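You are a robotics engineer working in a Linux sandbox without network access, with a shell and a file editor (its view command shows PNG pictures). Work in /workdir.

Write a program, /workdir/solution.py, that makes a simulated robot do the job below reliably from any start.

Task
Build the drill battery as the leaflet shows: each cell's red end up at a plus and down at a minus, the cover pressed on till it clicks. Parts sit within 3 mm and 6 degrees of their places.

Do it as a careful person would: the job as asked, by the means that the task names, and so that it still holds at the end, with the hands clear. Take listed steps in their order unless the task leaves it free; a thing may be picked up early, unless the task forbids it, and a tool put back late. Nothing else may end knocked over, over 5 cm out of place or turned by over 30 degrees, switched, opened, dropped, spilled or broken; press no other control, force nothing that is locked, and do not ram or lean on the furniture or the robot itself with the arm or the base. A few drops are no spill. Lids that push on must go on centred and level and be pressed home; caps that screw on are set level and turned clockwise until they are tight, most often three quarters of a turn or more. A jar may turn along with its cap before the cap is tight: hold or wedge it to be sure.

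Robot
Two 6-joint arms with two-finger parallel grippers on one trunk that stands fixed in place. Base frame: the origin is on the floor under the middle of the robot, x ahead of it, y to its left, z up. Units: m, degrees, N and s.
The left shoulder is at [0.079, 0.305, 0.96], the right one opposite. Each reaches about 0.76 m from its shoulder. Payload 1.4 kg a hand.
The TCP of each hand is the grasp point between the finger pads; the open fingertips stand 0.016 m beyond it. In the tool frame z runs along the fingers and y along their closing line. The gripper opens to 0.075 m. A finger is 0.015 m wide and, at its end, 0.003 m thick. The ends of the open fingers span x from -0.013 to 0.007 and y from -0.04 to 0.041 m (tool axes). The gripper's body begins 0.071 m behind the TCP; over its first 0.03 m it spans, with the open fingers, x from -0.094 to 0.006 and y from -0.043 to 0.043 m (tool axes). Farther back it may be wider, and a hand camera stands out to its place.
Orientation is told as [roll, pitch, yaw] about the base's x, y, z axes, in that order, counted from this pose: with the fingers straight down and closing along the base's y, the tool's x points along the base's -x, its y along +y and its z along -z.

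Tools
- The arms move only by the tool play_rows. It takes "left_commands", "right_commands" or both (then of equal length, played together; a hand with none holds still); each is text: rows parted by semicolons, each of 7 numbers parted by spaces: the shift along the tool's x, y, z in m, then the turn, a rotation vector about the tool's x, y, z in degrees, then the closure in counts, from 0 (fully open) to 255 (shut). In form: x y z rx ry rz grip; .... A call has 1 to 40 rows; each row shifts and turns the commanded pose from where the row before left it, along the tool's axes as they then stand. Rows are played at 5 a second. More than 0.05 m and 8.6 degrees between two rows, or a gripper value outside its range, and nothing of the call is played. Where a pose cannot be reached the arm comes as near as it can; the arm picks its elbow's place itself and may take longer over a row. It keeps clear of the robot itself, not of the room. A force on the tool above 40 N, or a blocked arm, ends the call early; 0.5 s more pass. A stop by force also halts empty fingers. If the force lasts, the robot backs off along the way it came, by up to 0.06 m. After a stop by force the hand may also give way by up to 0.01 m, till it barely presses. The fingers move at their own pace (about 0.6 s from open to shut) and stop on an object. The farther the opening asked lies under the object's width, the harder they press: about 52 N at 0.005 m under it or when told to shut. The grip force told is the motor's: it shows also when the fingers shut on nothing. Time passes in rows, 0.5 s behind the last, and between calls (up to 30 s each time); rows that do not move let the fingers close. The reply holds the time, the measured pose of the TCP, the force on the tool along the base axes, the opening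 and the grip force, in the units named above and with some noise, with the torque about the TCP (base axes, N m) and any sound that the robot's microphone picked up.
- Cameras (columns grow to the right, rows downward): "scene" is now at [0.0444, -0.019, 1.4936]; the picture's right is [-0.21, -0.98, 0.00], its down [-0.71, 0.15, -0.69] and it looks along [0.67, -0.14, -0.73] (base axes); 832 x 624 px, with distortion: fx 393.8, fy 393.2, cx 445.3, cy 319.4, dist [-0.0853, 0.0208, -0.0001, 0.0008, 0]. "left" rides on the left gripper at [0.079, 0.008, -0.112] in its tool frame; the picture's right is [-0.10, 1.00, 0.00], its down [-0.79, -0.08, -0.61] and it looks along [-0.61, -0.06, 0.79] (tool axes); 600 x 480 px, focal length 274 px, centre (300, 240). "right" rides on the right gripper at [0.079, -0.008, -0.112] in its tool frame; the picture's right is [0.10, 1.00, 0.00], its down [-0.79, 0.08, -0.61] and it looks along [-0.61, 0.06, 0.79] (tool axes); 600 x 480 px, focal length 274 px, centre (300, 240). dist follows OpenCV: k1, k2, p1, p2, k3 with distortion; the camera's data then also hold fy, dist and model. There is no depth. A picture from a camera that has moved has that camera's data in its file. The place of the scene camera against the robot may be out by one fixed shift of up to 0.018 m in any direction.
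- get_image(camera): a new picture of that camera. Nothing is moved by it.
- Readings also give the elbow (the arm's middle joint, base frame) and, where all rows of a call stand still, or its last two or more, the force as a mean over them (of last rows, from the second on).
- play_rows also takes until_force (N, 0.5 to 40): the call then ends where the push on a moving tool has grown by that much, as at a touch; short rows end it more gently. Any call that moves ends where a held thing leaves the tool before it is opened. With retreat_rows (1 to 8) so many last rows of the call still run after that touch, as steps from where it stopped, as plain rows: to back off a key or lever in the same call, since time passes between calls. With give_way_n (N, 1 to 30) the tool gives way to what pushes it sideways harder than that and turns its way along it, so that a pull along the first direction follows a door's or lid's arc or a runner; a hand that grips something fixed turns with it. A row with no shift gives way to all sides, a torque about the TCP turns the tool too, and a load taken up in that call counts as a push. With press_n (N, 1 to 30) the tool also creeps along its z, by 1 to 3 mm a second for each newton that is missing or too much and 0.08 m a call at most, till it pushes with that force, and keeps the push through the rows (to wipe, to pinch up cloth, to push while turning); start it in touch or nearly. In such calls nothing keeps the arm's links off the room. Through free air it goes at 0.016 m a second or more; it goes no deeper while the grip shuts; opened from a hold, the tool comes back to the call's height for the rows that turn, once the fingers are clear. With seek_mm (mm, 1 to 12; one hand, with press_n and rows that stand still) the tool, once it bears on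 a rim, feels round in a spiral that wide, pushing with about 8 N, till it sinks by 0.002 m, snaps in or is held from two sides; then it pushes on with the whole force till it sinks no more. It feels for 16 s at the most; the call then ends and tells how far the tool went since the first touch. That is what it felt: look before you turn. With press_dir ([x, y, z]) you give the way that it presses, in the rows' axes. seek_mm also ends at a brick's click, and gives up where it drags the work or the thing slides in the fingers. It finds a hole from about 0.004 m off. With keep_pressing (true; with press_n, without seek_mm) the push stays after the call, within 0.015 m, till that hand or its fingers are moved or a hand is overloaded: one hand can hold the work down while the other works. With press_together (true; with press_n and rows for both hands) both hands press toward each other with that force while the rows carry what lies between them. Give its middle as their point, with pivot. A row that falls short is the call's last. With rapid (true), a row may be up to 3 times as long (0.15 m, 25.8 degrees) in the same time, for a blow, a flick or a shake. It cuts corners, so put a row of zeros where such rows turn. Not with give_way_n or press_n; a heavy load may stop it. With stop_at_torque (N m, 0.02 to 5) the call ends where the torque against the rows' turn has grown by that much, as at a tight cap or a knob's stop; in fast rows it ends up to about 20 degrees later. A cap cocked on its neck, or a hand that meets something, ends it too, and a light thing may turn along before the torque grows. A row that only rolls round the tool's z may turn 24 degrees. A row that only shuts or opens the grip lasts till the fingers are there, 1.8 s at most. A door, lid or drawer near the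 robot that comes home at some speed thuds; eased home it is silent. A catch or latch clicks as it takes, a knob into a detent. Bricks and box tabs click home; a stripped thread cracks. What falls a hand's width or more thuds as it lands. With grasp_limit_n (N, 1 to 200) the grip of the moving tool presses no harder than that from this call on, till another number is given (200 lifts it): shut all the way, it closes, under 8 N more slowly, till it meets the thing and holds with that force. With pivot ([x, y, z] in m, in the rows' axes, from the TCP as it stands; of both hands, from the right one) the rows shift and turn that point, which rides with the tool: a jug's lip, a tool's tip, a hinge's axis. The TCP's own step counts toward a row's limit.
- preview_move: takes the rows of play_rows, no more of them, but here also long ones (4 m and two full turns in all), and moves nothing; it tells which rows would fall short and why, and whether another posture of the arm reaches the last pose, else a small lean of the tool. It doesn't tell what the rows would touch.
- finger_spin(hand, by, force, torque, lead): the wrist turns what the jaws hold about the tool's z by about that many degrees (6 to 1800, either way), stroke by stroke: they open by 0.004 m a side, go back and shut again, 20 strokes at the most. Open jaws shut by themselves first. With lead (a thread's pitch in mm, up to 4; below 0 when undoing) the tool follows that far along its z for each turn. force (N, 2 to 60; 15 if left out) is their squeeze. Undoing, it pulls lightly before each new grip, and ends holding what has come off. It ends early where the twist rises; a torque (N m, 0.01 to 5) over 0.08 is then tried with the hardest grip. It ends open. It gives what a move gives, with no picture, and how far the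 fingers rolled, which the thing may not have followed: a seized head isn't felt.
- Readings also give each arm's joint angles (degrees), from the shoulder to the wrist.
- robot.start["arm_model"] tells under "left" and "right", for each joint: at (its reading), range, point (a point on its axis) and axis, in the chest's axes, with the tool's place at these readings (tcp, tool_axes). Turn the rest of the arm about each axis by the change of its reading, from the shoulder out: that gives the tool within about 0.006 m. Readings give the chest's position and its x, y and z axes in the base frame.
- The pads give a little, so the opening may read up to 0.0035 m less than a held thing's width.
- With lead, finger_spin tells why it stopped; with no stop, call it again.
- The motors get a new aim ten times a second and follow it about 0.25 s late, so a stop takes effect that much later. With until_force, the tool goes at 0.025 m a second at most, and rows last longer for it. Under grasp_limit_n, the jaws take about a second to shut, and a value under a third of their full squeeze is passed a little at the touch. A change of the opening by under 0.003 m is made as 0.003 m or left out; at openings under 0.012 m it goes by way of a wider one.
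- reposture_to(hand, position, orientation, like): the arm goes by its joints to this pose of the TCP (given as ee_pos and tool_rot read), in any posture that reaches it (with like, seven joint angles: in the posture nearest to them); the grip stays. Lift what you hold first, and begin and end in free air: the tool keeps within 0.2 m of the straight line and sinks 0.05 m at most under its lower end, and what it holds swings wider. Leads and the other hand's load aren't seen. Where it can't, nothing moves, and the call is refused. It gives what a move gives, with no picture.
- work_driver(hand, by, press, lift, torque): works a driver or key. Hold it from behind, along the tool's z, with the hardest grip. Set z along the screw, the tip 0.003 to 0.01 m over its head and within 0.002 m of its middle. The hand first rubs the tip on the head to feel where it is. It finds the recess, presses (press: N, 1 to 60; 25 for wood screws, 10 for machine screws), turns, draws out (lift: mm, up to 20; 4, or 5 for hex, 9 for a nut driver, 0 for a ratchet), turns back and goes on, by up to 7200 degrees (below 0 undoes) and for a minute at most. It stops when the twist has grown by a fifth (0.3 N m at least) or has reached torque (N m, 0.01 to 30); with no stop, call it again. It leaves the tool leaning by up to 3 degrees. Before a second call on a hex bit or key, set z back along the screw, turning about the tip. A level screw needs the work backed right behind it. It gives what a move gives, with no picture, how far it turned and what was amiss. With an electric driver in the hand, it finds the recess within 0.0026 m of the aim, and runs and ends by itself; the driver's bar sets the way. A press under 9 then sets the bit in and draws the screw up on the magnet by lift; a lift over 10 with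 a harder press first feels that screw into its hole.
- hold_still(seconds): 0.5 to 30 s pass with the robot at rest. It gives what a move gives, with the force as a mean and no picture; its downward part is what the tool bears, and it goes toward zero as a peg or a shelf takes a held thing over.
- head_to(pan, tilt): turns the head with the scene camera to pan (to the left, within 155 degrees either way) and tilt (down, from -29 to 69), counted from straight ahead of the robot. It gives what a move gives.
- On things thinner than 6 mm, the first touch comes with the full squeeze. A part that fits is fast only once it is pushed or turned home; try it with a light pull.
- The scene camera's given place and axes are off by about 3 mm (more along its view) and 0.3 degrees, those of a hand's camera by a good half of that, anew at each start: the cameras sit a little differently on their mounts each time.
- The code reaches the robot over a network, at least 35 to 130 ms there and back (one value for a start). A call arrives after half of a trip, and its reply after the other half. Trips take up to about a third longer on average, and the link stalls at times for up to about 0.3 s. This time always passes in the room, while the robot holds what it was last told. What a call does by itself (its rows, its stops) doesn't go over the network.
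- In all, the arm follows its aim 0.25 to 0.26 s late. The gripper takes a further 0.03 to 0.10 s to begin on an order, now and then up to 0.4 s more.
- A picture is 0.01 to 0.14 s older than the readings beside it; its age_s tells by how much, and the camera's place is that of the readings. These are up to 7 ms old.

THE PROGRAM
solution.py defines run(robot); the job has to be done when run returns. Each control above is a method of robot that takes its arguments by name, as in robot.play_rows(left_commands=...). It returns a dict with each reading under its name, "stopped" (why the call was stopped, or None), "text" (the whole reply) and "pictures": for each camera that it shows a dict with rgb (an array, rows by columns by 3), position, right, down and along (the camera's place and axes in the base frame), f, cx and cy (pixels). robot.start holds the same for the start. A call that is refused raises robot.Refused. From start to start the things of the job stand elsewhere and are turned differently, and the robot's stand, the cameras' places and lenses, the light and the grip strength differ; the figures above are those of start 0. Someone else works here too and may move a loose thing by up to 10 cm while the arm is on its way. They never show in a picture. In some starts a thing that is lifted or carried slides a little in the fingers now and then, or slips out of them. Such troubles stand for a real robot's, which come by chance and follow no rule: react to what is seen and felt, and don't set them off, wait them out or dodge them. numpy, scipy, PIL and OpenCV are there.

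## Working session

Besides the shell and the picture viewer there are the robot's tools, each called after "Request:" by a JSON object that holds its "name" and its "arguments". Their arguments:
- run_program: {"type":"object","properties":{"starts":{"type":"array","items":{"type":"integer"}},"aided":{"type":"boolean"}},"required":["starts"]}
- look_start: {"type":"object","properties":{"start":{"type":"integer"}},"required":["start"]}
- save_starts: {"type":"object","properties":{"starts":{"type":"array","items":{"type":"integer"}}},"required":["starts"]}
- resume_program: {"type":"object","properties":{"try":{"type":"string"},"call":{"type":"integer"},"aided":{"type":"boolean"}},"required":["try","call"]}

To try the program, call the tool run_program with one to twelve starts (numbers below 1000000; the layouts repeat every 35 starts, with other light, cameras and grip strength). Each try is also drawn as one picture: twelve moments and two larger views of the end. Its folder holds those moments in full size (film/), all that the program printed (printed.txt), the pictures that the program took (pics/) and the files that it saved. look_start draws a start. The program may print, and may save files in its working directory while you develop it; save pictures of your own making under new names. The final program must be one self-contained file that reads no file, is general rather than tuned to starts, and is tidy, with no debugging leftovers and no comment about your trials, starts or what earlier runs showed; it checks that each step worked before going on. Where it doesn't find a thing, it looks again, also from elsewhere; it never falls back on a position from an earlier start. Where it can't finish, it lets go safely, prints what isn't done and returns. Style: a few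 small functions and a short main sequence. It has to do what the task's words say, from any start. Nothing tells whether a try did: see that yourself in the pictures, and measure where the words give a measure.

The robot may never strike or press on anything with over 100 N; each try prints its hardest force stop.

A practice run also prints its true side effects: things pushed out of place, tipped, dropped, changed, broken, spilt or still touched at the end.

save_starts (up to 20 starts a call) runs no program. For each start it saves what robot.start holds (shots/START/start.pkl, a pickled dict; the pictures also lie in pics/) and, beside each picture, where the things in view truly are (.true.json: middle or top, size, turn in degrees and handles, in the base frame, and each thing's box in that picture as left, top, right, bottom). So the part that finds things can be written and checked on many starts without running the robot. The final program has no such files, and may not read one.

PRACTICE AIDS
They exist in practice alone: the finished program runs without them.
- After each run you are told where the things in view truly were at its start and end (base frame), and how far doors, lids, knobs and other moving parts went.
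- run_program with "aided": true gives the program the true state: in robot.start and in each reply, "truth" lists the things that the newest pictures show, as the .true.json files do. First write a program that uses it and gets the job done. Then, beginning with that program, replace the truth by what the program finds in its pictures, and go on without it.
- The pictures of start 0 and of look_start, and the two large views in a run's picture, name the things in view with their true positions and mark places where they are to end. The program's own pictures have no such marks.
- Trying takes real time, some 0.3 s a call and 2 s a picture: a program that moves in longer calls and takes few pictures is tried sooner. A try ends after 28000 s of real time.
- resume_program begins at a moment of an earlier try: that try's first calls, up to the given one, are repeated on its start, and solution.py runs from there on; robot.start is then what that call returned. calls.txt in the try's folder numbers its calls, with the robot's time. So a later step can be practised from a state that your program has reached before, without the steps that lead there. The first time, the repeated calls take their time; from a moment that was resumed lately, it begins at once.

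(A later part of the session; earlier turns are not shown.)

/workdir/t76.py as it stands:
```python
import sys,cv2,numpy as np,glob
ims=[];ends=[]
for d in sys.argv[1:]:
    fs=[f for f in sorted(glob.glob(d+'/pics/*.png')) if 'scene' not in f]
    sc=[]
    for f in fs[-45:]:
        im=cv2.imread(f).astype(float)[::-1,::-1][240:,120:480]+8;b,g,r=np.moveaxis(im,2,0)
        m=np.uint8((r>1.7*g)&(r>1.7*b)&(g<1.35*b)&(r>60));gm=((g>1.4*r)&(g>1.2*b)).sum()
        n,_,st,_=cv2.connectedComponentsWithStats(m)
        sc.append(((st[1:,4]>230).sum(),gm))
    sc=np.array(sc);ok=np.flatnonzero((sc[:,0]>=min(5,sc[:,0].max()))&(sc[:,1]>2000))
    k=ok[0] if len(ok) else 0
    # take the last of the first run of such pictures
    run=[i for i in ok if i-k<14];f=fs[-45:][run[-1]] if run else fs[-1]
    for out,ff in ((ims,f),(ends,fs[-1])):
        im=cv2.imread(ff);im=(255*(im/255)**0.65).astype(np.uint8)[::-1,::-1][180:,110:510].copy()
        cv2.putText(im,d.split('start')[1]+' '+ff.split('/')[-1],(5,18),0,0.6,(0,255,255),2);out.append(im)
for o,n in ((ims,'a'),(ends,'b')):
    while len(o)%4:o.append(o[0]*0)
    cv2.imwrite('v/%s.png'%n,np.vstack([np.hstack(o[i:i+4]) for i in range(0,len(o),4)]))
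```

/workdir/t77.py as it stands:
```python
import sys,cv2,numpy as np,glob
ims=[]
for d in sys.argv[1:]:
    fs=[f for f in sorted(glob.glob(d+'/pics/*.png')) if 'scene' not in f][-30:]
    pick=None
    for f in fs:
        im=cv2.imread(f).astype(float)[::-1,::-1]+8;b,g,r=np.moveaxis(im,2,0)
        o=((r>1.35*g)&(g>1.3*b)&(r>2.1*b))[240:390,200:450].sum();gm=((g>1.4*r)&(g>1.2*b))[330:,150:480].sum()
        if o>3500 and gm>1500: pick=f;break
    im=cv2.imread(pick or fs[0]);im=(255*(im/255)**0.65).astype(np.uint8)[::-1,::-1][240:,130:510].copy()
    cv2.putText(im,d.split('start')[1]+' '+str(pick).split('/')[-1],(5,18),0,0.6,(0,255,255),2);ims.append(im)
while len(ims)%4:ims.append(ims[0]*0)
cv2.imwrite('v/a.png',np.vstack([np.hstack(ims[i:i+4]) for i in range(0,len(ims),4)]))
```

```bash
cd /workdir && python t76.py runs/048* && python t77.py runs/048* ; ls runs | tail -20; cat t93.py; cat parts/e_survey.py
```

```text
043_start434
043_start437
043_start439
043_start442
043_start445
043_start448
044_start402
045_start410
046_start439
047_start402
048_start456
048_start457
048_start458
048_start460
048_start461
048_start463
048_start465
048_start467
048_start468
048_start471
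from dev import *
def pic(f):
    j=json.load(open(f+'.json'));j['rgb']=cv2.imread(f+'.png')[:,:,::-1];return j
def test(f,xy,yaw):
    v=View(pic(f));out=[]
    for n in (11,10):
        t=Thing(CASE);t.parts=list(STEPS[:n])
        out.append(spot(v,t.shape(),BENCH+0.003,[xy],[yaw],30,2).score)
    print(f,np.round(out,2))
for n in (407,409,411,413,510,640): test('runs/048_start458/pics/%d_scene'%n,(0.538,-0.125),46+90)
test('runs/048_start465/pics/411_scene',(0.518,0.087),1)
test('runs/043_start420/pics/349_scene',(0.507,-0.1),175)
# head pictures from debug runs in which the board was on
for r in sorted(glob.glob('runs/0[23]*')):
    if not os.path.exists(r+'/log.pkl') or not os.path.exists(r+'/notes.txt'): continue
    if 'SETBACK the cover' not in open(r+'/notes.txt').read(): continue
    L=load(r);case=None
    for l in L:
        if l[0]=='sight' and l[1]['kind']=='case': case=l[1]
        if l[0]=='pic' and l[1]=='scene' and case and len(case['parts'])==11:
            v=View(l[2]);out=[]
            for n in (11,10):
                t=Thing(CASE);t.parts=list(STEPS[:n])
                out.append(spot(v,t.shape(),BENCH+0.003,[case['pose'][:2,3]],[yaw_of(case['pose'])],30,2).score)
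            print(r,l[-1],np.round(out,2))
# ---------------------------------------------------------------- finding things

ATTITUDES = (CENTRE @ turn("z", 137.5 * np.arange(100))
             @ turn("y", np.degrees(np.arccos(np.linspace(0.99, -0.99, 100)))) @ inv(CENTRE))
PLUMB, TUMBLED = (0.02, 0.02, 0.02, 0.005, 0.005, 0.001), (0.02, 0.02, 0.02, 0.3, 0.3, 0.001)


class Thing:
    """Something on the bench, with the parts fitted to it.

    charted is its pose as the head saw it, for as long as it has not been touched.
    """

    def __init__(self, kind, where=None, charted=None):
        self.kind, self.pose, self.charted, self.parts = kind, where, charted, []

    def hull(self, T):
        return placed(self.kind.hull + [solid for kind, seat in self.parts for solid in placed(kind.hull, seat)], T)

    def shape(self):
        return self.kind.shape + [solid for kind, seat in self.parts for solid in placed(kind.shape, seat)]

    def middle(self):
        return (self.pose @ CENTRE)[:3, 3]

    def turn_to(self, kind):
        """A cell of one kind is one of the other kind that stands on its head."""
        if kind is not self.kind:
            self.kind, self.pose = kind, self.pose @ FLIP


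def grounded(view, T, z):
    """Slides a pose in the camera's frame along its ray to height z, and sets it level."""
    return shift(*view.on_level(view.pixels(T[:3, 3]), z)) @ turn("z", yaw_of(view.pose @ T))


def spot(view, shape, z, places, yaws, span, step):
    """Finds one thing that stands at height z, within span pixels of one of the places."""
    def search(poses, span, step):
        return match(view, shape, inv(view.pose) @ np.array(poses), span, step)

    rough = search([shift(x, y, z) @ turn("z", yaw) for x, y in places for yaw in yaws], span, step)
    closer = [grounded(view, fit.pose, z) @ turn("z", yaw) for fit in rough[:5] for yaw in (-6, -3, 0, 3, 6)]
    if np.ptp(yaws) > 180:
        closer += [T @ turn("z", 180) for T in closer]
    best = search(closer, 3 * step, step // 2)[0]
    return Fit(grounded(view, best.pose, z), best.score)


def colour_balance(view):
    """How red and how green each pixel is, against the picture's usual colour."""
    logs = cv2.GaussianBlur(np.log(view.rgb + 20), (0, 0), 0.8)
    red, green, blue = np.moveaxis(logs - np.median(logs[view.free > 0], axis=0), 2, 0)
    return red - np.maximum(green, blue), green - np.maximum(red, blue)


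def green_blots(view, least_area):
    _, _, stats, middles = cv2.connectedComponentsWithStats(np.uint8(colour_balance(view)[1] > 0.16) * view.free)
    return middles[1:][stats[1:, cv2.CC_STAT_AREA] > least_area]


def spot_cells(view, mat):
    """Takes each green blot near the mat for a standing cell, and tells by its top which way up it is."""
    redness, cells = cv2.dilate(colour_balance(view)[0], np.ones((5, 5))), []
    for uv in green_blots(view, 20):
        x, y, _ = view.on_level(uv, BENCH + 0.026)
        if abs(x - mat.pose[0, 3]) > 0.35 or abs(y - mat.pose[1, 3]) > 0.55:
            continue
        top = view.pixels(carry(inv(view.pose), [(x, y, BENCH + 0.046)]))[0]
        kind, z = PLUS_CELL if lookup(redness, top) > 0.12 else MINUS_CELL, BENCH + 0.002
        fit = match(view, kind.shape + [SOCKET], [inv(view.pose) @ shift(x, y, z)], 4, 1)[0]
        where = shift(*grounded(view, fit.pose, z)[:3, 3])
        cells.append(Thing(kind, where, where))
    return cells


def chart(view, parts):
    """Finds the given parts in the head's picture; returns those found, the leaflet, the mat and the loose cells."""
    places = product(np.arange(0.45, 0.8, 0.06), (-0.14, 0, 0.14))
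    leaflet = Thing(LEAFLET, spot(view, LEAFLET.shape, BENCH, places, [0], 60, 4).pose)
    view = view.without(leaflet.pose @ turn("y", -60), [list(product((0.025, 0.31), (-0.2, 0.2), [0]))])
    x, y, _ = leaflet.pose[:3, 3]
    places, found = [(x - 0.17, y + side) for side in (-0.3, 0, 0.3)], []
    for part in parts:
        fit = spot(view, part.shape(), BENCH + 0.003 * (part.kind is CASE), places, range(0, 360, 15), 100, 2)
        note("chart", part.kind.name, round(fit.score, 2), mm(fit.pose))  #DBG
        if fit.score > 0.6:
            part.pose = part.charted = fit.pose
            found.append(part)
        if part.kind is CASE and part.pose is not None:
            view = view.without(part.pose, [corners([solid]) for solid in part.hull(np.eye(4))])
    mat = Thing(MAT, spot(view, MAT.shape, BENCH, [(x - 0.125, y)], [0], 50, 2).pose)
    x, y, _ = mat.pose[:3, 3]
    blocks = [Thing(BLOCK, spot(view, BLOCK.shape, BENCH, [(x, y + side)], (-15, 0, 15), 40, 2).pose)
              for side in (-0.26, 0.26)]
    return found + [leaflet, mat] + blocks + spot_cells(view, mat)


def fit_part(view, shape, prior, rough, sway):
    """The best fit from the prior pose or from the rough one; the part may have tilted by about sway radians."""
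    offset = (rough - prior)[:3, 3]
    starts = [prior, rough, shift(*offset) @ prior] if norm(offset) > 0.002 else [rough]
    return ranked(refine(view, shape, T, prior, (0.02, 0.02, 0.02, sway, sway, 0.1)) for T in starts)[0]


def track_part(view, part):
    """Fits a larger part that was seen a moment ago; most of it may be hidden."""
    shape, prior = part.shape(), inv(view.pose) @ part.pose
    return fit_part(view, shape, prior, match(view, shape, [prior], 15, 3)[0].pose, 0.002)


def find_part(view, part, span):
    """Fits a larger part within span pixels of its last pose, or else farther off."""
    base = level(part.pose, part.pose[2, 3])
    shape, prior = part.shape(), inv(view.pose) @ base
    rough = match(view, shape, prior @ turn("z", np.arange(-6, 7, 3)), span, 3)[0]
    if rough.score < 0.62:
        places = [base[:2, 3] + offset for offset in product((-0.025, 0, 0.025), repeat=2)]
        wide = spot(view, shape, base[2, 3], places, yaw_of(base) + np.arange(-20, 21, 10), 50, 6)
        wide = match(view, shape, [inv(view.pose) @ wide.pose], 8, 3)[0]
        note("wide", rough.score, wide.score, mm(inv(prior) @ wide.pose))  #DBG
        if wide.score > rough.score + 0.05:
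            rough, prior = wide, wide.pose
    note("rough %.2f" % rough.score)  #DBG
    fit = fit_part(view, shape, prior, rough.pose, 0.1)
    return Fit(fit.pose, fit.score * (rough.score > 0.45))


def fit_cell(view, shape, prior, span, slack, others):
    starts = [prior, match(view, shape, [prior], span, 2)[0].pose]
    return ranked(refine(view, shape, T, prior, slack, others, 0.001) for T in starts)[0]


def find_cell(view, cell, span, others):
    """Fits a loose cell as it was thought to stand or lie; or any other way, if that explains the picture much better.

    A fit that coincides with a cell among the others does not count.
    """
    def distinct(fits):
        return [fit for fit in fits if all(distance((fit.pose @ CENTRE)[:3, 3], s) > 0 for s in others if s.round)]

    shape, prior = cell.kind.shape, inv(view.pose) @ cell.pose
    socket, slack = ([SOCKET], PLUMB) if upright(cell.pose) else ([], TUMBLED)
    free = Fit(prior, 0.0)
    expected = ranked([free] + distinct([fit_cell(view, shape + socket, prior, span, slack, others)]))[0]
    if expected.score > 0.55:
        return expected
    for reach in (span + 16, 12):
        starts = distinct(match(view, shape, free.pose @ ATTITUDES, reach, 2))[:5]
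        fits = [refine(view, shape, T, T, TUMBLED, others, 0.001, (6, 6, 4, 3, 2, 2)) for T, _ in starts]
        free = ranked([free] + distinct(fits))[0]
    note("free %.2f against %.2f, lean %.0f" % (free.score, expected.score, lean_of(view.pose @ free.pose)))  #DBG
    if free.score < max(expected.score + 0.1, 0.45):
        return expected
    return Fit(free.pose @ turn("z", -yaw_of(inv(prior) @ free.pose)), free.score)


def find_held_cell(view, cell, prior, give, others):
    """Fits a cell between the fingers. Its distance shows faintly, and may change by give.

    Unless the others hide its foot, it is also tried swung about the pads.
    """
    shape, pads, foot = cell.kind.shape, shift(z=0.038), carry(prior, corners([rod(0, 0, (0, 1), 16)]))
    expected = fit_cell(view, shape, prior, 20, (give, 0.01, 0.01, 0.01, 0.01, 0.001), others)
    if (cast(others, unit(foot))[0] < norm(foot, axis=1)).any():
        return expected
    swung = ranked(fit_cell(view, placed(shape, inv(pads)), T, 8, (give, 0.002, 0.01, 0.01, 0.1, 0.001), others)
                   for T in prior @ pads @ turn("y", np.array([-20, -6, 6, 20])))[0]
    if swung.score > max(expected.score + 0.08, 0.35): note("swung %.2f against %.2f" % (swung.score, expected.score))  #DBG
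    return Fit(swung.pose @ inv(pads), swung.score) if swung.score > max(expected.score + 0.08, 0.35) else expected


def steadied(view, T):
    """A standing cell's pose, slid along the line of sight some way towards the height at which it would stand.

    Its size in the picture tells its distance only roughly, and it is safer to reach too far than too short.
    """
    ray, over = unit((T @ CENTRE - view.pose)[:3, 3]), T[2, 3] - BENCH - 0.002
    return shift(*0.55 * max(over, -0.002) * ray) @ T if abs(over) < 0.012 else T


def plumbed(T):
    """A cell's pose, set plumb about its upper end if it nearly is so."""
    if T[2, 2] < 0:
        return plumbed(T @ FLIP) @ FLIP
    top = T @ shift(z=0.038)
    return level(top, top[2, 3] - 0.038) if upright(T) else T
```

```bash
cd /workdir && cat parts/d_arm.py parts/c_vision.py
```

```text
# ---------------------------------------------------------------- an arm

SHOULDER = np.array([0, 1.0, 0, 0, 0, 0])
DRAG = np.array([0.58, 1.1, 1.1, 1.33, 1.1, 0.93])
BACKLASH = np.array([0.16, 0.08, 0.03, 0.05, 0.11, 0.08])
LEAST_STEP = np.array([0.2, 0.55, 0.45, 0.15, 0.12, 0.12])
SCATTER = np.array([0.13, 0.3, 0.3, 0.17, 0.13, 0.13])
STIFFNESS = np.radians([80, 80, 80, 10, 10, 10])
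ERROR_SPREAD = np.r_[0.7, 1, 1, 4, 3, 3, [0.015] * 3, [0.002] * 3]
PARKED = np.array([-50, -5, 103, 72, 90, 0.0])
WIDEST = 0.075


def drag(q):
    """How far each joint trails its aim; the shoulder's friction grows with its load."""
    return DRAG + 0.9 * np.sin(np.radians(q[1])) * SHOULDER


class Arm:
    """Moves one arm despite its joints' friction, and learns how far its readings are off.

    q holds the joint angles, way the sense in which each joint last moved, and aim the angles last commanded;
    bias is the part of their difference that friction does not explain.
    errors holds six joint offsets, a shift of the arm's base and a shift of its camera.
    load is the thing in the fingers, and held its pose in the tool's frame.
    shunned lists postures that led to setbacks, and wariness is what it costs to take one of them again.
    """

    def __init__(self, robot, side):
        self.robot, self.side, self.sign = robot, side, 1 if side == "left" else -1
        self.way, self.bias, self.closure = np.zeros(6), np.array([0, -0.3, -0.25, -0.1, 0, 0]), 0
        self.load, self.held, self.heard, self.shunned, self.wariness = None, None, "", [], 0
        self.read(robot.start)
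        self.aim = self.q.copy()
        self.mount = inv(forward(self.sign, self.q)) @ camera_pose(robot.start["pictures"][side])
        self.mount[:3, 3] = LENS + [0, 0.0077 * self.sign, 0]
        self.errors, self.sightings, self.centrings = np.zeros(12), [], []

    def read(self, reply):
        turned = Rotation.from_euler("xyz", reply[self.side + "_tool_rot"], degrees=True)
        self.q = inverse(self.sign, pose(reply[self.side + "_ee_pos"], turned) @ DOWN) - self.way * BACKLASH
        self.width = reply[self.side + "_width"]
        self.heard += reply["text"]
        self.reply = reply  #DBG

    def tool(self, q=None):
        return shift(*self.errors[6:9]) @ forward(self.sign, (self.q if q is None else q) + self.errors[:6])

    def eye(self):
        return shift(*self.errors[9:]) @ self.mount

    def joints(self, T):
        return inverse(self.sign, shift(*-self.errors[6:9]) @ T) - self.errors[:6]

    def cargo(self):
        """Points all over each solid of the load, in the tool's frame."""
        return [lattice(solid) for solid in self.load.hull(self.held)] if self.load else []

    def look(self):
        view = View(self.robot.get_image(camera=self.side)["pictures"][self.side])
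        view.pose = self.tool() @ self.eye()
        return view

    def calibrate(self):
        """Fits the errors to where things were seen, and to held things lying midway between the fingers."""
        def misfit(errors):
            self.errors = errors
            seen = twist(inv(known) @ self.tool(q) @ self.eye() @ found) / spread
            aside = [(self.eye() @ point)[1] / 3e-4 for point in self.centrings]
            return np.r_[np.arcsinh(seen.ravel()), aside, errors / ERROR_SPREAD]

        q, found, known, spread = (np.array(column) for column in zip(*self.sightings))
        self.errors = least_squares(misfit, self.errors, x_scale=ERROR_SPREAD).x

    def play(self, aims):
        """Commands the joint angles row by row, halving rows that are too long."""
        route = np.array([self.aim, *aims])
        while True:
            poses = forward(self.sign, route)
            steps = twist(inv(poses[:-1]) @ poses[1:]) * np.repeat([1, 180 / np.pi], 3)
            long = np.flatnonzero((norm(steps[:, :3], axis=1) > 0.045) | (norm(steps[:, 3:], axis=1) > 8))
            if not len(long):
                break
            route = np.insert(route, long + 1, (route[long] + route[long + 1]) / 2, axis=0)
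        for first in range(0, len(steps), 40):
            stopped = self.send(steps[first:first + 40], route[min(first + 40, len(steps))])
            if stopped:
                raise Setback("the %s arm %s" % (self.side, stopped))

    def send(self, steps, aim, **options):
        """Plays rows that end at the aim; returns why they were stopped, if they were."""
        rows = [" ".join("%.6f" % value for value in step) + " %d" % self.closure for step in steps]
        reply = self.robot.play_rows(**{self.side + "_commands": ";".join(rows)}, **options)
        self.read(reply)
        self.aim = self.q.copy() if reply["stopped"] else aim
        trace("play", self, self.aim, len(rows))  #DBG
        return reply["stopped"]

    def anchor(self):
        """Commands the present pose outright, since a stop of either arm or a seek shifts what is commanded."""
        q = self.q.clip(LOWEST, HIGHEST)
        T = forward(self.sign, q) @ inv(DOWN)
        angles = Rotation.from_matrix(T[:3, :3]).as_euler("xyz", degrees=True)
        self.read(self.robot.reposture_to(hand=self.side, position=T[:3, 3].tolist(), orientation=angles.tolist(),
                                          like=np.insert(q, 2, 0).tolist()))
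        self.aim = q

    def follow(self, path, kick=0.0, free=True):
        """Moves along joint angles, leading each joint by its drag; a move through free air teaches the bias."""
        start, aims = self.q, []
        moving = np.abs(path - start).max(0) > 0.1
        for before, after in zip([start, *path], path):
            self.way = np.where(moving & (after != before), np.sign(after - before), self.way)
            lead = self.way * drag(after)
            aims.append(self.bias + np.where(moving, after + lead, start + 0.3 * lead))
        self.play([aims[0] + kick * moving * self.way * drag(start), *aims[1:], aims[-1]])
        slid = self.way * (self.q - [start, *path][-min(len(path) + 1, 5)]) > 0.4
        trace("follow", self, start, path[-1], self.way * moving, slid & free)  #DBG
        self.bias += 0.2 * free * slid * (path[-1] - self.q).clip(-0.5, 0.5)

    def glide(self, goal, pace=0.012, free=True):
        """Moves the tool straight to the goal, by pace metres a row at most."""
        here = self.tool()
        step = twist(inv(here) @ goal)
        count = int(max(norm(step[:3]), 0.2 * norm(step[3:])) / pace) + 1
        line = np.array([here @ untwist(step * k / count) for k in range(1, count + 1)])
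        self.follow(self.joints(line).clip(LOWEST - 2, HIGHEST + 2), free=free)

    def rise(self, height, pace=0.012):
        self.glide(shift(z=height) @ self.tool(), pace, free=False)

    def arc(self):
        """For each metre that the shoulder alone raises the load: how the load moves, and how the joints turn."""
        step = twist(inv(self.tool() @ self.held) @ self.tool(self.q + 0.1 * SHOULDER) @ self.held)
        return step / step[2], 0.1 * SHOULDER / step[2]

    def dip(self, depth):
        """Lowers the load by the shoulder alone, which keeps it to a known arc."""
        self.follow(self.q - np.outer([0.6, 1], depth * self.arc()[1]), free=False)

    def settle(self, goal, held, weights, tolerance):
        """Nudges as few joints as will do, till the held frame lies near the goal; returns how many nudges it took."""
        kick = np.array([0.2, 0.1, 0.1, 0.2, 0.2, 0.2])
        for nudges in range(7):
            misses = twist(inv(goal) @ self.tool(self.q + np.eye(7, 6, -1) * 0.1) @ held) @ weights.T
            trace("settle", self, misses[0])  #DBG
            if norm(misses[0]) < tolerance * (1 + nudges / 8):
                break
            slopes, choices = (misses[1:] - misses[0]).T / 0.1, []
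            for used in map(np.array, list(product((0, 1), repeat=6))[1:]):
                lever = slopes * used
                step = -np.linalg.solve(lever.T @ lever + np.eye(6) * 1e-8, lever.T @ misses[0])
                step = np.sign(step) * np.abs(step).clip(LEAST_STEP, 3) * used
                choices.append((norm(misses[0] + slopes @ step) ** 2 + norm(SCATTER * lever) ** 2, step))
            start, step = self.q, min(choices, key=lambda choice: choice[0])[1]
            self.follow(np.array([start + step]), kick, free=False)
            kick += 0.12 * ((self.q - start) * step < 0.3 * step ** 2)
        return nudges

    def push(self, point, force):
        """Bears down on a point fixed to the tool by offsetting the soft joints' aims, and eases off again."""
        heights = (self.tool(self.q + np.eye(7, 6, -1) * 0.1) @ [*point, 1])[:, 2]
        offset = force * (heights[0] - heights[1:]) / np.radians(0.1) / STIFFNESS
        self.way, rest = np.sign(offset), self.q + self.bias
        aim = rest + offset + np.clip(offset, -drag(self.q), drag(self.q))
        self.play([*np.linspace(self.aim, aim, 6)[1:], aim, aim, *np.linspace(aim, rest, 4)])

    def feel(self):
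        """Bears down lightly on the load and feels round till it sinks in."""
        if not self.send(np.zeros((2, 6)), self.aim, press_n=8, seek_mm=4, press_dir=(-self.tool()[2, :3]).tolist()):
            self.anchor()

    def parked(self):
        return np.abs(self.q - PARKED).max() < 8

    def set_opening(self, opening):
        self.closure = int(round(255 * (1 - min(opening, WIDEST) / WIDEST)))

    def next_width(self):
        """How far apart the fingers will be during the next move."""
        return self.width if self.load else WIDEST * (1 - self.closure / 255)

    def grip(self, opening):
        self.set_opening(opening)
        self.play([self.q + self.bias + 0.3 * self.way * drag(self.q)] * 2)
# ---------------------------------------------------------------- fitting shapes to pictures

Edges = namedtuple("Edges", "points tangents change")
Fit = namedtuple("Fit", "pose score")
GAMMA = 2.2


def ranked(fits):
    return sorted(fits, key=lambda fit: -fit.score)


def camera_pose(picture):
    return pose(picture["position"], Rotation.from_matrix(np.c_[picture["right"], picture["down"], picture["along"]]))


class View:
    """An undistorted picture, its camera's pose, and a mask of the pixels that show the room."""

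    def __init__(self, picture):
        self.pose = camera_pose(picture)
        self.focal = np.array([picture["f"], picture.get("fy", picture["f"])])
        self.centre = np.array([picture["cx"], picture["cy"]]) - 0.5
        lens = np.vstack([np.c_[np.diag(self.focal), self.centre], [0, 0, 1]])
        rgb = np.ascontiguousarray(picture["rgb"])
        self.rgb = cv2.undistort(rgb, lens, np.array(picture.get("dist", np.zeros(5)))).astype(np.float32)
        self.free = np.pad(np.ones(np.array(rgb.shape[:2]) - 8, np.uint8), 4)

    def pixels(self, points):
        return points[..., :2] / np.maximum(points[..., 2:], 1e-3) * self.focal + self.centre

    def rays(self, uv):
        return unit(np.concatenate([(uv - self.centre) / self.focal, np.ones_like(uv[..., :1])], -1))

    def without(self, T, clouds):
        """The same view, with the hull of each cloud of points (at pose T in the base frame) masked out."""
        view = copy(self)
        view.free = self.free.copy()
        for points in clouds:
            hull = cv2.convexHull(np.rint(self.pixels(carry(inv(self.pose) @ T, points))).astype(np.int32))
            cv2.fillConvexPoly(view.free, hull, 0)
            cv2.polylines(view.free, [hull], True, 0, 5)
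        return view

    def on_level(self, uv, z):
        """The point at height z that shows at a pixel."""
        ray = self.pose[:3, :3] @ self.rays(np.asarray(uv, float))
        return self.pose[:3, 3] + ray * (z - self.pose[2, 3]) / min(ray[2], -0.01)


def lookup(image, uv):
    u, v = np.moveaxis(np.rint(uv).astype(int), -1, 0)
    return image[v.clip(0, image.shape[0] - 1), u.clip(0, image.shape[1] - 1)]


def cast(solids, rays):
    """Distance to, and shaded colour of, the first solid on each ray from the origin."""
    depth, colour = np.full(len(rays), np.inf), np.tile(np.array(WOOD, float), (len(rays), 1))
    for solid in solids:
        eye, way = inv(solid.frame)[:3, 3], rays @ solid.frame[:3, :3] + 1e-12
        a, b = (-solid.half - eye) / way, (solid.half - eye) / way
        near, far = np.minimum(a, b), np.maximum(a, b)
        if solid.round:
            flat = (way[:, :2] ** 2).sum(1)
            middle = -way[:, :2] @ eye[:2] / flat
            square = middle ** 2 - (eye[:2] @ eye[:2] - solid.half[0] ** 2) / flat
            chord = np.sqrt(np.abs(square)) * np.sign(square)
            near[:, :2], far[:, :2] = (middle - chord)[:, None], (middle + chord)[:, None]
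        t = near.max(1)
        hit = (t < far.min(1)) & (t > 0) & (t < depth)
        depth[hit] = t[hit]
        colour[hit] = np.outer(np.where((near[hit, 2] == t[hit]) | solid.round, 1, 0.6), solid.colour)
    return depth, colour


def outline(solid, eye, gap):
    """Points along a solid's edges as seen from eye, and the edges' directions there."""
    def line(a, b):
        count = int(norm(b - a) / gap + 0.37)
        return a + np.outer((np.arange(count) + 0.5) / max(count, 1), b - a), np.tile(unit(b - a), (count, 1))

    half, thick = solid.half, solid.half[2] > 2e-4
    if solid.round:
        angles = np.linspace(0, 2 * np.pi, int(2 * np.pi * half[0] / gap) + 2, endpoint=False)
        ring = np.c_[np.cos(angles), np.sin(angles), 0 * angles]
        parts = [(half * (ring + [0, 0, end]), np.cross([0, 0, 1], ring)) for end in ((1, -1) if thick else (0,))]
        x, y, _ = carry(inv(solid.frame), [eye])[0]
        for a in np.arctan2(y, x) + np.array([1, -1]) * np.arccos(half[0] / max(np.hypot(x, y), half[0])):
            parts.append(line(half * [np.cos(a), np.sin(a), -1], half * [np.cos(a), np.sin(a), 1]))
    else:
        ends = [(np.roll([-1, u, v], k), np.roll([1, u, v], k)) for k, u, v in product(range(3), (1, -1), (1, -1))]
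        parts = [line(half * a, half * b) for a, b in ends if thick or a[2] > 0]
    points, tangents = (np.vstack(column) for column in zip(*parts))
    return carry(solid.frame, points), tangents @ solid.frame[:3, :3].T


def project(view, T, points, tangents):
    """The pixels of edge points, and the edges' normals in the picture."""
    uv = view.pixels(carry(T, points))
    along = unit(view.pixels(carry(T, points + 1e-4 * tangents)) - uv)
    return uv, np.c_[-along[:, 1], along[:, 0]]


def visible_edges(view, shape, T, others, gap):
    """The shape's edge points that show at pose T (camera frame), with the change of colour across each."""
    points, tangents = (np.vstack(column) for column in zip(*[outline(s, inv(T)[:3, 3], gap) for s in shape]))
    uv, normal = project(view, T, points, tangents)
    seen, solids = carry(T, points), placed(shape, T) + list(others)
    i = np.flatnonzero((lookup(view.free, uv) > 0) & (seen[:, 2] > 0.02))
    i = i[cast(solids, unit(seen[i]))[0] > norm(seen[i], axis=1) - 4e-4]
    across = uv[i] + np.array([-1.8, -0.3, 0.3, 1.8])[:, None, None] * normal[i]
    colour = cast(solids, view.rays(across).reshape(-1, 3))[1].reshape(4, -1, 3)
    steps = np.diff(np.log(colour + 20), axis=0)
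    keep = (np.abs(steps[::2]).max((0, 2)) < 0.5) & (colour.min((0, 2)) > 0) & (norm(steps[1], axis=1) > 0.4)
    change = steps[1][keep]
    hue = change - change.mean(1, keepdims=True)
    return Edges(points[i[keep]], tangents[i[keep]], np.where(norm(hue, axis=1, keepdims=True) > 0.5, hue, change))


def find_edges(view, edges, T, reach):
    """For each edge point, where along its normal the picture's edge lies, and how plain it is."""
    uv, normal = project(view, T, edges.points, edges.tangents)
    steps = np.arange(-reach - 2, reach + 2.01, 0.5)
    grid, along = uv[:, None] + steps[:, None] * normal[:, None], (normal[:, ::-1] * [1, -1])[:, None]
    rgb = np.mean([cv2.remap(view.rgb, np.float32(grid + k * along), None, cv2.INTER_CUBIC)
                   for k in (-1.2, 0, 1.2)], 0).clip(0)
    profile = np.einsum("nsc,nc->ns", np.log(rgb + 20), unit(edges.change))
    rise, rows = profile[:, 6:-2] - profile[:, 2:-6], np.arange(len(uv))
    best = np.argmax(np.minimum(rise, 0.6) * (1 - 0.5 * (steps[4:-4] / reach) ** 2) + 0.05 * rise, 1)
    light = 1000 * (rgb / 255) ** GAMMA
    light -= light.mean(2, keepdims=True) * (np.abs(edges.change.sum(1)) < 1e-6)[:, None, None]
    for _ in range(3):
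        window = light[rows[:, None], best[:, None] + np.arange(9)]
        gain = np.einsum("nsc,nc->ns", np.diff(window, axis=1), unit(window[:, 7] - window[:, 1]))
        gain = np.maximum(gain - 0.25 * gain.max(1, keepdims=True), 0) + 1e-6
        exact = best + gain @ (np.arange(8) - 3.5) / gain.sum(1)
        best = np.rint(exact).astype(int).clip(0, rise.shape[1] - 1)
    plain = (rise[rows, best] / np.clip(0.5 * norm(edges.change, axis=1), 0.3, 0.5)).clip(0, 1)
    return uv + (exact / 2 - reach)[:, None] * normal, normal, plain


def refine(view, shape, T, prior, slack, others=(), gap=0.002, reaches=(6, 4, 3, 2, 2)):
    """Pulls pose T (camera frame) onto the picture's edges; the score is the share of edges found."""
    stiffness = 1 / np.array(slack) ** 2
    for k, reach in enumerate(reaches):
        if k % 2 == 0:
            edges = visible_edges(view, shape, T, others, gap)
        if len(edges.points) < 40:
            return Fit(T, 0.0)
        goal, normal, plain = find_edges(view, edges, T, reach)
        for scale in (reach / 2, reach / 3, reach / 5):
            trials = np.array([T] + [T @ untwist(1e-5 * step) for step in np.eye(6)])
            misses = ((goal - view.pixels(carry(trials, edges.points))) * normal).sum(-1)
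            slopes, weight = (misses[0] - misses[1:]) / 1e-5, plain ** 2 / (1 + (misses[0] / scale) ** 2) ** 2
            pull = slopes @ (weight * misses[0]) + stiffness * twist(inv(T) @ prior)
            T = T @ untwist(np.linalg.solve(slopes * weight @ slopes.T + np.diag(stiffness), pull))
    return Fit(T, float(np.mean(plain * np.exp(-(misses[0] / 0.9) ** 2))))


def tones(rgb):
    """Logarithmic colours, in which hue counts for more than brightness."""
    logs = cv2.GaussianBlur(np.log((np.float32(rgb) + 20) / 100), (0, 0), 0.7)
    return logs - 0.5 * logs.mean(2, keepdims=True)


def correlation(picture, free, drawing, drawn):
    """How like a drawing is to each part of a picture, where the masks free and drawn are both set."""
    def total(a, b):
        return cv2.matchTemplate(np.float32(a), np.float32(b), cv2.TM_CCORR)

    a, b, count = picture * free[..., None], drawing * drawn[..., None], total(free, drawn) + 1e-3
    sums = np.array([[total(a[..., c], drawn), total(free, b[..., c])] for c in range(3)]) / np.sqrt(count.clip(1))
    squares = np.array([total((a * a).sum(2), drawn), total(free, (b * b).sum(2))]) - (sums ** 2).sum(0)
    common = total(a, b) - sums.prod(1).sum(0)
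    return common * np.sqrt(count.clip(0) / (drawn.sum() + 1) / squares.clip(0.01).prod(0))


def match(view, shape, guesses, span, step):
    """Draws the shape at each guess (camera frame) and slides that over the picture by up to span pixels."""
    reach, points, fits = int(span / step) + 1, corners(shape), []
    rgb, free = (cv2.resize(image, None, fx=1 / step, fy=1 / step, interpolation=cv2.INTER_AREA)
                 for image in (view.rgb, view.free))
    picture, free = np.pad(tones(rgb), [[reach] * 2, [reach] * 2, [0, 0]]), np.pad(free, reach)
    for T in guesses:
        uv = view.pixels(carry(T, points)) / step
        (left, top), (right, bottom) = np.clip([uv.min(0) - 2, uv.max(0) + 3], 0, rgb.shape[1::-1]).astype(int)
        if min(right - left, bottom - top) < 5:
            continue
        grid = (np.dstack(np.meshgrid(np.arange(left, right), np.arange(top, bottom))) + 0.5) * step - 0.5
        depth, colour = cast(placed(shape, T), view.rays(grid.reshape(-1, 2)))
        colour[colour.max(1) == 0] = WOOD
        drawn = cv2.dilate(np.uint8(depth < np.inf).reshape(grid.shape[:2]), np.ones((5, 5)))
        window = np.s_[top:bottom + 2 * reach, left:right + 2 * reach]
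        scores = correlation(picture[window], free[window], tones(colour.reshape(*drawn.shape, 3)), drawn)
        _, score, _, where = cv2.minMaxLoc(scores)
        old, new = view.rays(grid.mean((0, 1)) + np.array([[reach, reach], where]) * step - reach * step)
        fits.append(Fit(untwist(np.r_[0, 0, 0, np.cross(old, new)]) @ T, score))
    if not fits:
        raise Setback("a part is out of sight")
    return ranked(fits)


def likeness(view, shape, T, points):
    """How well the shape at T (camera frame) explains the picture round the given points of it."""
    uv = view.pixels(carry(T, points))
    grid = np.dstack(np.meshgrid(*[np.arange(low, high) for low, high in zip(uv.min(0), uv.max(0))]))
    drawing = cast(placed(shape, T), view.rays(grid.reshape(-1, 2)))[1].reshape(*grid.shape[:2], 3)
    free = lookup(view.free, grid)
    return correlation(tones(lookup(view.rgb, grid)), free, tones(drawing), free)[0, 0]
```

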